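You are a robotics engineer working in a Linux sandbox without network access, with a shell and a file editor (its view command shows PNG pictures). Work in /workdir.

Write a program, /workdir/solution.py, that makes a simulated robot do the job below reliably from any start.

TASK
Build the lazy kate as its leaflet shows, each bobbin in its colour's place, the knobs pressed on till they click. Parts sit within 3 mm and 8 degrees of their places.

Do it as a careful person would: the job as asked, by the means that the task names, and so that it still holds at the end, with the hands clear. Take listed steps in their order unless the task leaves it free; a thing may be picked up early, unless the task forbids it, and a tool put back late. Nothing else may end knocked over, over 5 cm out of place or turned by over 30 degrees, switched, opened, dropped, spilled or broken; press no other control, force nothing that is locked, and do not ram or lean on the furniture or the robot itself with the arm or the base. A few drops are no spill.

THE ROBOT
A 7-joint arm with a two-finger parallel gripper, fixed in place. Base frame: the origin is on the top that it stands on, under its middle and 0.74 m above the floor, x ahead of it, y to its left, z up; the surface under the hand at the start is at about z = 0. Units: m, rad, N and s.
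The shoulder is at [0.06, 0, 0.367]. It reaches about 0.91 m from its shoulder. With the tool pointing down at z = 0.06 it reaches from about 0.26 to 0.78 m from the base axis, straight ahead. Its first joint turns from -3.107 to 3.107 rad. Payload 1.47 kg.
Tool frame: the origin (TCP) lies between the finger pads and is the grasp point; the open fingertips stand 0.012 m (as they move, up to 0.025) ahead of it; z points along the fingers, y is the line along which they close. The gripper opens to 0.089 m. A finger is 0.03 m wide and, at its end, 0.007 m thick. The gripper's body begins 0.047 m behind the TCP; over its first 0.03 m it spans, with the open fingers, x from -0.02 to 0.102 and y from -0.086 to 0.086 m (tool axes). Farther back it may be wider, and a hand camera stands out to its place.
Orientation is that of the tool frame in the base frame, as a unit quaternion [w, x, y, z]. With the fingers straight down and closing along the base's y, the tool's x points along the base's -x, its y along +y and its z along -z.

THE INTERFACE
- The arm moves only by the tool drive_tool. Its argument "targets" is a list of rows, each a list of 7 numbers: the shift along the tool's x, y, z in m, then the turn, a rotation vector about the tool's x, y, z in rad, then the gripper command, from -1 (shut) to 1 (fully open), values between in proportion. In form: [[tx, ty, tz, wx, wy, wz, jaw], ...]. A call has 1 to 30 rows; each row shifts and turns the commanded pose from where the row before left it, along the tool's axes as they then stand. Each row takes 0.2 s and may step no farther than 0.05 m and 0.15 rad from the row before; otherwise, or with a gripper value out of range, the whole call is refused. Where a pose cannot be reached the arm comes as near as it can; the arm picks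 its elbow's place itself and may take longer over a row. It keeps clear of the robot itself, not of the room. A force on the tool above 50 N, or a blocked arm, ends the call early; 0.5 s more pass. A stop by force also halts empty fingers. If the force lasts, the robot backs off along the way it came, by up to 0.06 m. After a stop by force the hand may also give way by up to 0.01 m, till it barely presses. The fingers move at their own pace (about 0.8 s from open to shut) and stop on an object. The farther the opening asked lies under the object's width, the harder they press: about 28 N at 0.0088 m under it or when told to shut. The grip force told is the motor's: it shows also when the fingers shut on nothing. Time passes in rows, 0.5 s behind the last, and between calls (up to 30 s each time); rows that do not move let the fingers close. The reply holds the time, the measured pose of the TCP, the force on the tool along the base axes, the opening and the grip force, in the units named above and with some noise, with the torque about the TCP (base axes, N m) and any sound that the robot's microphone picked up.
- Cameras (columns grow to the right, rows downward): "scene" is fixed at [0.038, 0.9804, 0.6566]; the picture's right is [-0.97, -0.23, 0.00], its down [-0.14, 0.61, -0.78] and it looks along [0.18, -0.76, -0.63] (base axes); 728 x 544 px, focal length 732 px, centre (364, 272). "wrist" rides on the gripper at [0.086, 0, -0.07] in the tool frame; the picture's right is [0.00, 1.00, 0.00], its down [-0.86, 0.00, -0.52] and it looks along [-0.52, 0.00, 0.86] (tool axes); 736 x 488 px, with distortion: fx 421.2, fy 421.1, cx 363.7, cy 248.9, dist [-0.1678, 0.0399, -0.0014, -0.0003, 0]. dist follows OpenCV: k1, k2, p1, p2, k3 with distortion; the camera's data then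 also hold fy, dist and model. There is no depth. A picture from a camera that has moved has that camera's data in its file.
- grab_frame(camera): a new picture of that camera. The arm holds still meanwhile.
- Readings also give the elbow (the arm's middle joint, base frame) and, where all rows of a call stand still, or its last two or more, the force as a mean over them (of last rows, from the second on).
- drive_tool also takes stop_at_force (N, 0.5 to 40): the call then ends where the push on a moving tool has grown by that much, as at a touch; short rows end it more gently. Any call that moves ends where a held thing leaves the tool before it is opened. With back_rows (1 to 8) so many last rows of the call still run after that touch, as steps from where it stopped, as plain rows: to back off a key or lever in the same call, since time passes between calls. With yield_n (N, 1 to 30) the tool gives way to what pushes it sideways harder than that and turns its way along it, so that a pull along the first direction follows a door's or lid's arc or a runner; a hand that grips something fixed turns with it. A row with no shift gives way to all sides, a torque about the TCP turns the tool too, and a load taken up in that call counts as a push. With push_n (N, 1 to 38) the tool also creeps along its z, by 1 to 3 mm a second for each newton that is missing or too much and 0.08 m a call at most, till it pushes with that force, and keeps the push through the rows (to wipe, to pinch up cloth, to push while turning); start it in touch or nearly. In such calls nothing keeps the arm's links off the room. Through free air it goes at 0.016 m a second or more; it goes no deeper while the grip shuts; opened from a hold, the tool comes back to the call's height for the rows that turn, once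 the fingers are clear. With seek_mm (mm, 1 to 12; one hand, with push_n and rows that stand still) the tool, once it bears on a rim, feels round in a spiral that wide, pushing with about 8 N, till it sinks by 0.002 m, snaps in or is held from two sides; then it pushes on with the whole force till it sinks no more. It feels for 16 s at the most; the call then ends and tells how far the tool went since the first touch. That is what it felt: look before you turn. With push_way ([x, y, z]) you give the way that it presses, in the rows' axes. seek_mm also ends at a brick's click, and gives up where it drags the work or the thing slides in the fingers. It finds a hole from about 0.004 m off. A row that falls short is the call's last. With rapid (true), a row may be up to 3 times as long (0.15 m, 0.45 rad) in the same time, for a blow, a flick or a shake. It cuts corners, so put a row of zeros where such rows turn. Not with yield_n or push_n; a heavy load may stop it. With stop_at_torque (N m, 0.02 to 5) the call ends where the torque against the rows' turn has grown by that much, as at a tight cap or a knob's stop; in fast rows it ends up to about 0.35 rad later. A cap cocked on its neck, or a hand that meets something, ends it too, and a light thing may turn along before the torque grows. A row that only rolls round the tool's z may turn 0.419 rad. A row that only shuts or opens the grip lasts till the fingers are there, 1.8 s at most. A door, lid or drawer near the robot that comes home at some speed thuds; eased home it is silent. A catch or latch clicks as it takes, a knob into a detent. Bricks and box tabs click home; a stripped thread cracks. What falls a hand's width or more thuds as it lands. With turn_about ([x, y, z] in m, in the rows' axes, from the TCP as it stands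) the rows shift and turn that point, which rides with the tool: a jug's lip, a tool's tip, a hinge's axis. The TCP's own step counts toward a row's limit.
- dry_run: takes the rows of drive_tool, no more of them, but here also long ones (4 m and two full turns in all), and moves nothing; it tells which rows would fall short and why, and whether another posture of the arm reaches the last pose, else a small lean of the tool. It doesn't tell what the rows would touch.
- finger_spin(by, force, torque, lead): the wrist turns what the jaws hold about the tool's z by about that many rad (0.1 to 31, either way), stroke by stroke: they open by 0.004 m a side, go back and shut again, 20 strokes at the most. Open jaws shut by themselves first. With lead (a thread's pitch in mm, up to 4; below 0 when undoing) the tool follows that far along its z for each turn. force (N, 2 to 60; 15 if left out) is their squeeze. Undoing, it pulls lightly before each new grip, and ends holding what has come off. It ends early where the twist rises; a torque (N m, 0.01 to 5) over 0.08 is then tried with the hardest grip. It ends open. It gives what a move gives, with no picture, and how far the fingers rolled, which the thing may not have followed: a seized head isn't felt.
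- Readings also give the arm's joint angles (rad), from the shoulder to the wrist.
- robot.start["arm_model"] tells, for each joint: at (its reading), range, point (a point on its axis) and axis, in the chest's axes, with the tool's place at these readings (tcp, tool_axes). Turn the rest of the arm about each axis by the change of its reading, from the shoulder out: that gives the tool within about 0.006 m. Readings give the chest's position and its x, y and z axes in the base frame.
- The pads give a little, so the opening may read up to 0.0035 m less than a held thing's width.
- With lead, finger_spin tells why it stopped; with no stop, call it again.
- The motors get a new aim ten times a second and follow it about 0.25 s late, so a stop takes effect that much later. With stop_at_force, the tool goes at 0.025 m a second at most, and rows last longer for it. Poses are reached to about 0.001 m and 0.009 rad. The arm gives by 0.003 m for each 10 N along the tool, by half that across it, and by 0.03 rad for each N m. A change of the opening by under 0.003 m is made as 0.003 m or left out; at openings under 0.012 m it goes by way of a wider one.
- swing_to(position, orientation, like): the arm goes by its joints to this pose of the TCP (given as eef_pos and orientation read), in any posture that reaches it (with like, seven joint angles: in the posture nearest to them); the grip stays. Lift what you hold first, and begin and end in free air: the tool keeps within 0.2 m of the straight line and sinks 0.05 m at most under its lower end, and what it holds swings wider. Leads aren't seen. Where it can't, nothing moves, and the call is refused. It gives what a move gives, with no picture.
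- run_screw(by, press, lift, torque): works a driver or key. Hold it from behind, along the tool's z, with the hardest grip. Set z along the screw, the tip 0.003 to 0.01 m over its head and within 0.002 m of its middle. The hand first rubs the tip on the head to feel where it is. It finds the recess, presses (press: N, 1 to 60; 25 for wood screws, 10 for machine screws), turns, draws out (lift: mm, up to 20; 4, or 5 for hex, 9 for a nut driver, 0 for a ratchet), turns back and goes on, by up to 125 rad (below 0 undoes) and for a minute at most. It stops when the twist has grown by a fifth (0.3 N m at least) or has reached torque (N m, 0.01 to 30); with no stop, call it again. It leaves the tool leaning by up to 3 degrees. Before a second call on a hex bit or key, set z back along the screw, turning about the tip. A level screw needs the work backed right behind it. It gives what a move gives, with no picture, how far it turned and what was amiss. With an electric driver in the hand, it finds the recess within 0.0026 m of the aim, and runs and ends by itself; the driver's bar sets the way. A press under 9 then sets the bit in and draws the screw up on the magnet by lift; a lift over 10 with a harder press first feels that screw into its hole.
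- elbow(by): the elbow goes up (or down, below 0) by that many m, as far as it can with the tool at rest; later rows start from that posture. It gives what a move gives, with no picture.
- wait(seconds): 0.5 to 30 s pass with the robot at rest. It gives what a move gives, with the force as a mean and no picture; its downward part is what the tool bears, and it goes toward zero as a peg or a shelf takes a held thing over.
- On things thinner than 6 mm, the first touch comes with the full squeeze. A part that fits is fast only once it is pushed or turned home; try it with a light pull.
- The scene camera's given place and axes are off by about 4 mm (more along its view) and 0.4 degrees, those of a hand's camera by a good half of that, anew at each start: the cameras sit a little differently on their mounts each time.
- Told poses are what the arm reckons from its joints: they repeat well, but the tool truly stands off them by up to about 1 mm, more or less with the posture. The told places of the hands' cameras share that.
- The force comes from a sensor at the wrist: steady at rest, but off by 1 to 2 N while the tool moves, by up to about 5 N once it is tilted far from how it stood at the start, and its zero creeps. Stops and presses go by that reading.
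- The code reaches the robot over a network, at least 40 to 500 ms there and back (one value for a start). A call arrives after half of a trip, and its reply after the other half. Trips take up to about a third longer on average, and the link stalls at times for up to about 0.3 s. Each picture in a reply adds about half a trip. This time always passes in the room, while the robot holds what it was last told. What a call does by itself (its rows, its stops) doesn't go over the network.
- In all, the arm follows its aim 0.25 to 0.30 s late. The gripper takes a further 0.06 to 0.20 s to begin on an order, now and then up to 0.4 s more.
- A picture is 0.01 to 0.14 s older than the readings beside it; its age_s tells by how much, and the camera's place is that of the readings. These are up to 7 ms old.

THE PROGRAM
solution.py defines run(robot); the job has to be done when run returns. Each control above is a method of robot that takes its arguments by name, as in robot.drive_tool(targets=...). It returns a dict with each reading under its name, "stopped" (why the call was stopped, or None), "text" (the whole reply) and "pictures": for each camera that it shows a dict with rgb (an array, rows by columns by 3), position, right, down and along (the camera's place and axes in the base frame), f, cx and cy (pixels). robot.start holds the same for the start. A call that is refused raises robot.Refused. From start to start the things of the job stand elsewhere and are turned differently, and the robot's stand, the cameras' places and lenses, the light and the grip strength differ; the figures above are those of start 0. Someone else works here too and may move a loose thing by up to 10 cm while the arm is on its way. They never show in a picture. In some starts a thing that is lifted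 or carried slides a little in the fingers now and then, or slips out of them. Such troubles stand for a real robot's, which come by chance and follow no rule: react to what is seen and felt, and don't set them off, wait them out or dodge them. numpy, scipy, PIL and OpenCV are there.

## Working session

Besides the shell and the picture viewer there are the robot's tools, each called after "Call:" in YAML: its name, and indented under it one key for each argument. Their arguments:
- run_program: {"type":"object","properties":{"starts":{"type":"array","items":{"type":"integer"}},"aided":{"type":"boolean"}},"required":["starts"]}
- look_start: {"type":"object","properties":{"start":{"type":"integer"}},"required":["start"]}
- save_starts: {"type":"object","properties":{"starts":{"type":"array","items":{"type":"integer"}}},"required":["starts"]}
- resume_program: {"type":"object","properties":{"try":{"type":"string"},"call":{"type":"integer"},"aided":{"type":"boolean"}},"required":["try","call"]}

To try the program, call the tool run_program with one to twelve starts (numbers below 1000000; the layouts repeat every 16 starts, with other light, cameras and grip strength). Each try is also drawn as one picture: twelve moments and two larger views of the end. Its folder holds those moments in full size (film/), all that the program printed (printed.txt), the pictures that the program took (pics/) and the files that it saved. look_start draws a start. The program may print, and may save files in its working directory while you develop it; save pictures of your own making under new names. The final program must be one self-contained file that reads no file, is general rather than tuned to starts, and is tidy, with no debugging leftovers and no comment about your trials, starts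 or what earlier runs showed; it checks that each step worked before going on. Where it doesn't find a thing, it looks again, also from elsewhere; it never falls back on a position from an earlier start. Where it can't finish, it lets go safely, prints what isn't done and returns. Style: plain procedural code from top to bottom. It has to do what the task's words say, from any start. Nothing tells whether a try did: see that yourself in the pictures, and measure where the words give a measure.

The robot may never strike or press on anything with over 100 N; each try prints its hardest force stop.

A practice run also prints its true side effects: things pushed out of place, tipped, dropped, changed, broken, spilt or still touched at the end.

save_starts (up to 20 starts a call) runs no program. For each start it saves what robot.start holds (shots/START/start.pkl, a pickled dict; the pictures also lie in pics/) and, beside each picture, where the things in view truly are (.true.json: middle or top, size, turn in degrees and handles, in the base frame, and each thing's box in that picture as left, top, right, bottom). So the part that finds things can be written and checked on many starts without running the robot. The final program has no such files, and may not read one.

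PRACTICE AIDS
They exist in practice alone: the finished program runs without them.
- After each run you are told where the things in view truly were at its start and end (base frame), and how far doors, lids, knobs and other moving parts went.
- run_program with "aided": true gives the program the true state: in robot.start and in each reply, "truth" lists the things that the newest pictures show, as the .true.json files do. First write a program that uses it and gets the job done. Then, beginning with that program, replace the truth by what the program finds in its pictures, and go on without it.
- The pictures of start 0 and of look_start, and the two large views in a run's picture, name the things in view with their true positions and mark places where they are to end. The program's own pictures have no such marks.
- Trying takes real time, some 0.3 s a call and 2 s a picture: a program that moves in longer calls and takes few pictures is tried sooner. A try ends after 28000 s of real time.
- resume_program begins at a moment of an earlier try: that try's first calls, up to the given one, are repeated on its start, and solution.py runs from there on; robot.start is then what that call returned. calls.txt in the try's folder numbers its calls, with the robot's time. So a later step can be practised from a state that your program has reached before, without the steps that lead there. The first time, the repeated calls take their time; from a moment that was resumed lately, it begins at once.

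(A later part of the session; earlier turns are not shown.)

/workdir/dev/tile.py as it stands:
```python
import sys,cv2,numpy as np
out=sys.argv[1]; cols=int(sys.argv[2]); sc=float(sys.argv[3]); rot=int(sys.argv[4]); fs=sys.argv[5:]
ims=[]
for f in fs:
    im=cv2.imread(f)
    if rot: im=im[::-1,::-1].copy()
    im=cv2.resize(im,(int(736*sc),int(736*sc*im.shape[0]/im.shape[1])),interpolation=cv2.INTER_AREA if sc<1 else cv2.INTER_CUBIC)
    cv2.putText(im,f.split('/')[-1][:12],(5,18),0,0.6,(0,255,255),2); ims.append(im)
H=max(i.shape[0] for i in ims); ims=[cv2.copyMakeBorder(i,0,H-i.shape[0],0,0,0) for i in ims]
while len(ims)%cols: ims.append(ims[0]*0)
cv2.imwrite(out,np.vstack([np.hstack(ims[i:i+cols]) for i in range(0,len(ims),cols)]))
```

Call:
run_program:
  starts: [0,2,7,13]
  aided: true

```text
start 0: the program ran to its end; ended at 87 s after 32 calls; force stops 0; side effects: none; picture: runs/007_start0/film.png
truly, at the start (base frame, m): kate base middle [0.273, 0.214, 0.017], turned -99.0 degrees; bobbin rod middle [0.383, -0.024, 0.087], turned -90.0 degrees; leather brake disc middle [0.286, -0.032, 0.01], turned 82.0 degrees; plying bobbin middle [0.374, 0.497, 0.056], turned 43.0 degrees; bobbin rod middle [0.383, -0.094, 0.087], turned -90.0 degrees; leather brake disc middle [0.223, -0.093, 0.01], turned -88.0 degrees; plying bobbin middle [0.192, 0.581, 0.056], turned -93.0 degrees; bobbin rod middle [0.383, -0.164, 0.087], turned -90.0 degrees; leather brake disc middle [0.303, -0.166, 0.01], turned -90.0 degrees; plying bobbin middle [0.188, 0.484, 0.056], turned -68.0 degrees; yarn guide middle [0.337, 0.609, 0.068], turned -78.0 degrees; rod knob middle [0.228, -0.029, 0.019], turned -90.0 degrees; rod knob middle [0.224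, -0.155, 0.019], turned 70.0 degrees; rod knob middle [0.16, -0.213, 0.013], turned -91.0 degrees; lazy kate tray middle [0.276, 0.533, 0.015], turned -78.0 degrees; lazy kate leaflet middle [0.554, 0.222, 0.133], turned -91.0 degrees
truly, at the end (base frame, m): kate base middle [0.273, 0.214, 0.017], turned -99.0 degrees; bobbin rod middle [0.383, -0.024, 0.087], turned -90.0 degrees; leather brake disc middle [0.286, -0.032, 0.01], turned 82.0 degrees; plying bobbin middle [0.374, 0.497, 0.056], turned 43.0 degrees; bobbin rod middle [0.383, -0.094, 0.087], turned -90.0 degrees; leather brake disc middle [0.223, -0.093, 0.01], turned -88.0 degrees; plying bobbin middle [0.192, 0.581, 0.056], turned -93.0 degrees; bobbin rod middle [0.383, -0.164, 0.087], turned -90.0 degrees; leather brake disc middle [0.303, -0.166, 0.01], turned -90.0 degrees; plying bobbin middle [0.188, 0.484, 0.056], turned -68.0 degrees; yarn guide middle [0.337, 0.609, 0.068], turned -78.0 degrees; rod knob middle [0.228, -0.029, 0.019], turned -90.0 degrees; rod knob middle [0.224, -0.155, 0.019], turned 70.0 degrees; rod knob middle [0.16, -0.213, 0.013], turned -91.0 degrees; lazy kate leaflet middle [0.554, 0.222, 0.133], turned -91.0 degrees; lazy kate tray middle [0.303, -0.094, 0.016], turned -90.0 degrees
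55 None [ 0.937 -0.761  0.016  2.482  0.017  0.983 -0.017]
20 None [ 0.564 -0.773 -0.159  2.478 -0.166  0.998  0.138]
-15 None [ 0.185 -0.812 -0.319  2.468 -0.347  1.04   0.286]
-50 None [-0.194 -0.876 -0.461  2.45  -0.527  1.115  0.435]
scan 5.807458262 [(np.float64(0.65), array([0.274, 0.216]), -99), (np.float64(0.23), array([0.208, 0.532]), -60)]
base [0.2717 0.2136 0.    ] -98.84731149028968 [ 1.5  1.3 -2.2 -2.2  0.7 -0.3] [0.94581552]
-1 -60 [ 1.09  0.58  0.37 -1.07 -0.01  0.35] None
-1 0 [ 1.11  0.63  0.37 -0.    0.    0.18] None
-1 60 [1.14 0.58 0.37 1.07 0.01 0.35] None
1 60 [-0.73  0.22  0.37  0.88  0.01  0.18] None
1 0 [-0.56  0.24  0.37  0.01  0.    0.17] None
1 -60 [-0.39  0.22  0.37 -0.87 -0.    0.18] None
[ 0.43  0.31  0.37 -0.   -0.    0.7 ] None

start 2: the program ran to its end; ended at 73 s after 32 calls; force stops 0; side effects: none; picture: runs/007_start2/film.png
truly, at the start (base frame, m): kate base middle [0.291, -0.076, 0.017], turned -131.0 degrees; bobbin rod middle [0.193, -0.337, 0.087], turned -134.0 degrees; leather brake disc middle [0.137, -0.28, 0.01], turned -134.0 degrees; plying bobbin middle [0.557, 0.033, 0.056], turned 168.0 degrees; bobbin rod middle [0.144, -0.387, 0.087], turned -134.0 degrees; leather brake disc middle [0.087, -0.332, 0.01], turned -134.0 degrees; plying bobbin middle [0.546, 0.183, 0.056], turned -135.0 degrees; bobbin rod middle [0.095, -0.438, 0.087], turned -134.0 degrees; leather brake disc middle [0.036, -0.383, 0.01], turned -134.0 degrees; plying bobbin middle [0.501, 0.125, 0.056], turned -135.0 degrees; yarn guide middle [0.636, 0.103, 0.068], turned -135.0 degrees; rod knob middle [0.078, -0.233, 0.019], turned -134.0 degrees; rod knob middle [0.033, -0.28, 0.019], turned -134.0 degrees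; rod knob middle [0.019, -0.323, 0.019], turned -42.0 degrees; lazy kate leaflet middle [0.509, -0.271, 0.133], turned -137.0 degrees; lazy kate tray middle [0.539, 0.112, 0.015], turned -135.0 degrees
truly, at the end (base frame, m): kate base middle [0.291, -0.076, 0.017], turned -131.0 degrees; bobbin rod middle [0.193, -0.337, 0.087], turned -134.0 degrees; leather brake disc middle [0.137, -0.28, 0.01], turned -134.0 degrees; plying bobbin middle [0.557, 0.033, 0.056], turned 168.0 degrees; bobbin rod middle [0.144, -0.387, 0.087], turned -134.0 degrees; leather brake disc middle [0.087, -0.332, 0.01], turned -134.0 degrees; plying bobbin middle [0.546, 0.183, 0.056], turned -135.0 degrees; bobbin rod middle [0.095, -0.438, 0.087], turned -134.0 degrees; leather brake disc middle [0.036, -0.383, 0.01], turned -134.0 degrees; plying bobbin middle [0.501, 0.125, 0.056], turned -135.0 degrees; yarn guide middle [0.636, 0.103, 0.068], turned -135.0 degrees; rod knob middle [0.078, -0.233, 0.019], turned -134.0 degrees; rod knob middle [0.033, -0.28, 0.019], turned -134.0 degrees; rod knob middle [0.019, -0.323, 0.019], turned -42.0 degrees; lazy kate leaflet middle [0.509, -0.271, 0.133], turned -137.0 degrees
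55 None [ 0.929 -0.756  0.021  2.475  0.028  0.99  -0.024]
20 None [ 0.555 -0.768 -0.148  2.473 -0.161  1.002  0.133]
-15 None [ 0.183 -0.808 -0.314  2.463 -0.346  1.047  0.284]
-50 None [-0.18  -0.883 -0.471  2.449 -0.536  1.121  0.438]
scan 5.837744258 [(np.float64(0.61), array([ 0.292, -0.072]), -132), (np.float64(0.28), array([ 0.052, -0.362]), 165)]
base [ 0.2911 -0.0747  0.    ] -131.1768619572683 [ 2.4 -0.2  3.  -2.7  1.2  0.1] [0.93778557]
-1 -60 [ 0.33  0.46  0.37 -1.08 -0.    0.35] None
-1 0 [0.36 0.51 0.37 0.   0.   0.18] None
-1 60 [0.39 0.46 0.37 1.07 0.01 0.35] None
1 60 [-1.46  0.31  0.37  1.09  0.    0.34] None
1 0 [-1.5   0.36  0.37 -0.    0.    0.17] None
1 -60 [-1.55  0.31  0.37 -1.1   0.    0.35] None
[-0.49  0.29  0.37 -0.    0.    0.7 ] None

start 7: the program ran to its end; ended at 78 s after 32 calls; force stops 0; side effects: none; picture: runs/007_start7/film.png
truly, at the start (base frame, m): kate base middle [0.225, 0.109, 0.017], turned -94.0 degrees; bobbin rod middle [0.322, -0.155, 0.087], turned -93.0 degrees; leather brake disc middle [0.242, -0.148, 0.01], turned -93.0 degrees; plying bobbin middle [0.285, 0.403, 0.056], turned 93.0 degrees; bobbin rod middle [0.317, -0.224, 0.087], turned -93.0 degrees; leather brake disc middle [0.238, -0.22, 0.01], turned -93.0 degrees; plying bobbin middle [0.265, 0.486, 0.056], turned -43.0 degrees; bobbin rod middle [0.313, -0.294, 0.087], turned -93.0 degrees; leather brake disc middle [0.233, -0.292, 0.01], turned -93.0 degrees; plying bobbin middle [0.18, 0.363, 0.056], turned -90.0 degrees; yarn guide middle [0.326, 0.475, 0.068], turned -90.0 degrees; rod knob middle [0.167, -0.218, 0.019], turned -75.0 degrees; rod knob middle [0.394, -0.236, 0.013], turned 112.0 degrees; rod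 knob middle [0.145, -0.263, 0.019], turned -130.0 degrees; lazy kate tray middle [0.25, 0.413, 0.015], turned -90.0 degrees
truly, at the end (base frame, m): kate base middle [0.225, 0.109, 0.017], turned -94.0 degrees; bobbin rod middle [0.322, -0.155, 0.087], turned -93.0 degrees; leather brake disc middle [0.242, -0.148, 0.01], turned -93.0 degrees; plying bobbin middle [0.285, 0.403, 0.056], turned 93.0 degrees; bobbin rod middle [0.317, -0.224, 0.087], turned -93.0 degrees; leather brake disc middle [0.238, -0.22, 0.01], turned -93.0 degrees; plying bobbin middle [0.265, 0.486, 0.056], turned -43.0 degrees; bobbin rod middle [0.313, -0.294, 0.087], turned -93.0 degrees; leather brake disc middle [0.233, -0.292, 0.01], turned -93.0 degrees; plying bobbin middle [0.18, 0.363, 0.056], turned -90.0 degrees; yarn guide middle [0.326, 0.475, 0.068], turned -90.0 degrees; rod knob middle [0.167, -0.218, 0.019], turned -75.0 degrees; rod knob middle [0.394, -0.236, 0.013], turned 112.0 degrees; rod knob middle [0.145, -0.263, 0.019], turned -130.0 degrees; lazy kate leaflet middle [0.498, 0.118, 0.133], turned -89.0 degrees; lazy kate tray middle [0.238, -0.22, 0.016], turned -93.0 degrees
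55 None [ 0.937 -0.761  0.016  2.48   0.019  0.984 -0.017]
20 None [ 0.565 -0.771 -0.159  2.477 -0.168  0.998  0.14 ]
-15 None [ 0.188 -0.812 -0.319  2.466 -0.347  1.042  0.283]
-50 None [-0.192 -0.878 -0.461  2.45  -0.529  1.117  0.436]
scan 5.910018395 [(np.float64(0.64), array([0.224, 0.112]), -93), (np.float64(0.23), array([ 0.144, -0.264]), 174)]
base [0.2245 0.1107 0.    ] -94.35048893431369 [ 1.8  0.1  6.9 -4.  -3.1  0.3] [0.9358548]
-1 -60 [ 1.13  0.46  0.37 -1.08  0.    0.35] None
-1 0 [ 1.16  0.51  0.37 -0.    0.    0.18] None
-1 60 [1.19 0.46 0.37 1.08 0.   0.35] None
1 60 [-0.91  0.24  0.37  1.11 -0.    0.35] None
1 0 [-0.98  0.29  0.37 -0.   -0.    0.17] None
1 -60 [-1.04  0.24  0.37 -1.11 -0.    0.35] None
[-0.22  0.25  0.34 -1.19  0.    0.87] None

start 13: the program ran to its end; ended at 75 s after 32 calls; force stops 0; side effects: none; picture: runs/007_start13/film.png
truly, at the start (base frame, m): kate base middle [0.479, 0.079, 0.017], turned -138.0 degrees; bobbin rod middle [0.381, -0.131, 0.087], turned -136.0 degrees; leather brake disc middle [0.353, -0.087, 0.01], turned -124.0 degrees; plying bobbin middle [0.698, 0.191, 0.056], turned -67.0 degrees; bobbin rod middle [0.33, -0.18, 0.087], turned -136.0 degrees; leather brake disc middle [0.287, -0.149, 0.01], turned 128.0 degrees; plying bobbin middle [0.723, 0.359, 0.056], turned -135.0 degrees; bobbin rod middle [0.28, -0.229, 0.087], turned -136.0 degrees; leather brake disc middle [0.223, -0.173, 0.01], turned -136.0 degrees; plying bobbin middle [0.66, 0.302, 0.056], turned -101.0 degrees; yarn guide middle [0.812, 0.279, 0.068], turned -135.0 degrees; rod knob middle [0.161, -0.138, 0.019], turned -175.0 degrees; rod knob middle [0.236, -0.065, 0.019], turned 55.0 degrees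; rod knob middle [0.197, -0.093, 0.019], turned -166.0 degrees; lazy kate tray middle [0.716, 0.288, 0.015], turned -135.0 degrees
truly, at the end (base frame, m): kate base middle [0.479, 0.079, 0.017], turned -138.0 degrees; bobbin rod middle [0.381, -0.131, 0.087], turned -136.0 degrees; leather brake disc middle [0.353, -0.087, 0.01], turned -124.0 degrees; plying bobbin middle [0.698, 0.191, 0.056], turned -67.0 degrees; bobbin rod middle [0.33, -0.18, 0.087], turned -136.0 degrees; leather brake disc middle [0.287, -0.149, 0.01], turned 128.0 degrees; plying bobbin middle [0.723, 0.359, 0.056], turned -135.0 degrees; bobbin rod middle [0.28, -0.229, 0.087], turned -136.0 degrees; leather brake disc middle [0.223, -0.173, 0.01], turned -136.0 degrees; plying bobbin middle [0.66, 0.302, 0.056], turned -101.0 degrees; yarn guide middle [0.812, 0.279, 0.068], turned -135.0 degrees; rod knob middle [0.161, -0.138, 0.019], turned -175.0 degrees; rod knob middle [0.236, -0.065, 0.019], turned 55.0 degrees; rod knob middle [0.197, -0.093, 0.019], turned -166.0 degrees; lazy kate tray middle [0.275, -0.122, 0.016], turned -136.0 degrees; lazy kate leaflet middle [0.696, -0.085, 0.133], turned -134.0 degrees
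55 None [ 0.937 -0.756  0.016  2.477  0.019  0.988 -0.017]
20 None [ 0.567 -0.771 -0.157  2.477 -0.169  0.997  0.134]
-15 None [ 0.19  -0.812 -0.318  2.466 -0.353  1.044  0.288]
-50 None [-0.195 -0.881 -0.461  2.454 -0.531  1.112  0.438]
scan 5.797089054 [(np.float64(0.53), array([0.48 , 0.082]), -138), (np.float64(0.21), array([0.102, 0.634]), -132)]
base [0.4802 0.0806 0.    ] -137.65250922286273 [ 1.  -0.4  2.7  1.4  2.5 -4.6] [0.94263291]
-1 -60 [ 0.4   0.71  0.37 -1.07 -0.01  0.35] None
-1 0 [0.42 0.7  0.37 0.   0.   0.35] None
-1 60 [0.44 0.71 0.37 1.06 0.   0.35] None
1 60 [-0.57  0.22  0.37  1.11  0.    0.34] None
1 0 [-0.63  0.27  0.37 -0.    0.01  0.18] None
1 -60 [-0.7   0.22  0.37 -1.12  0.    0.35] None
[-0.11  0.37  0.34  0.    0.    0.87] None
```

```bash
cd /workdir; ls runs/007_start0 runs/007_start0/pics; python3 dev/tile.py dev/b.png 4 0.62 0 $(ls runs/007_start13/pics/*_wrist.png | tail -n +2)
```

```text
runs/007_start0:
calls.txt
film
film.png
pics
printed.txt
solution.py
survey.pkl

runs/007_start0/pics:
000_scene.json
000_scene.png
000_wrist.json
000_wrist.png
005_wrist.json
005_wrist.png
007_wrist.json
007_wrist.png
010_wrist.json
010_wrist.png
012_wrist.json
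012_wrist.png
015_wrist.json
015_wrist.png
017_wrist.json
017_wrist.png
020_wrist.json
020_wrist.png
024_wrist.json
024_wrist.png
027_wrist.json
027_wrist.png
029_wrist.json
029_wrist.png
033_wrist.json
033_wrist.png
036_wrist.json
036_wrist.png
039_wrist.json
039_wrist.png
042_wrist.json
042_wrist.png
```

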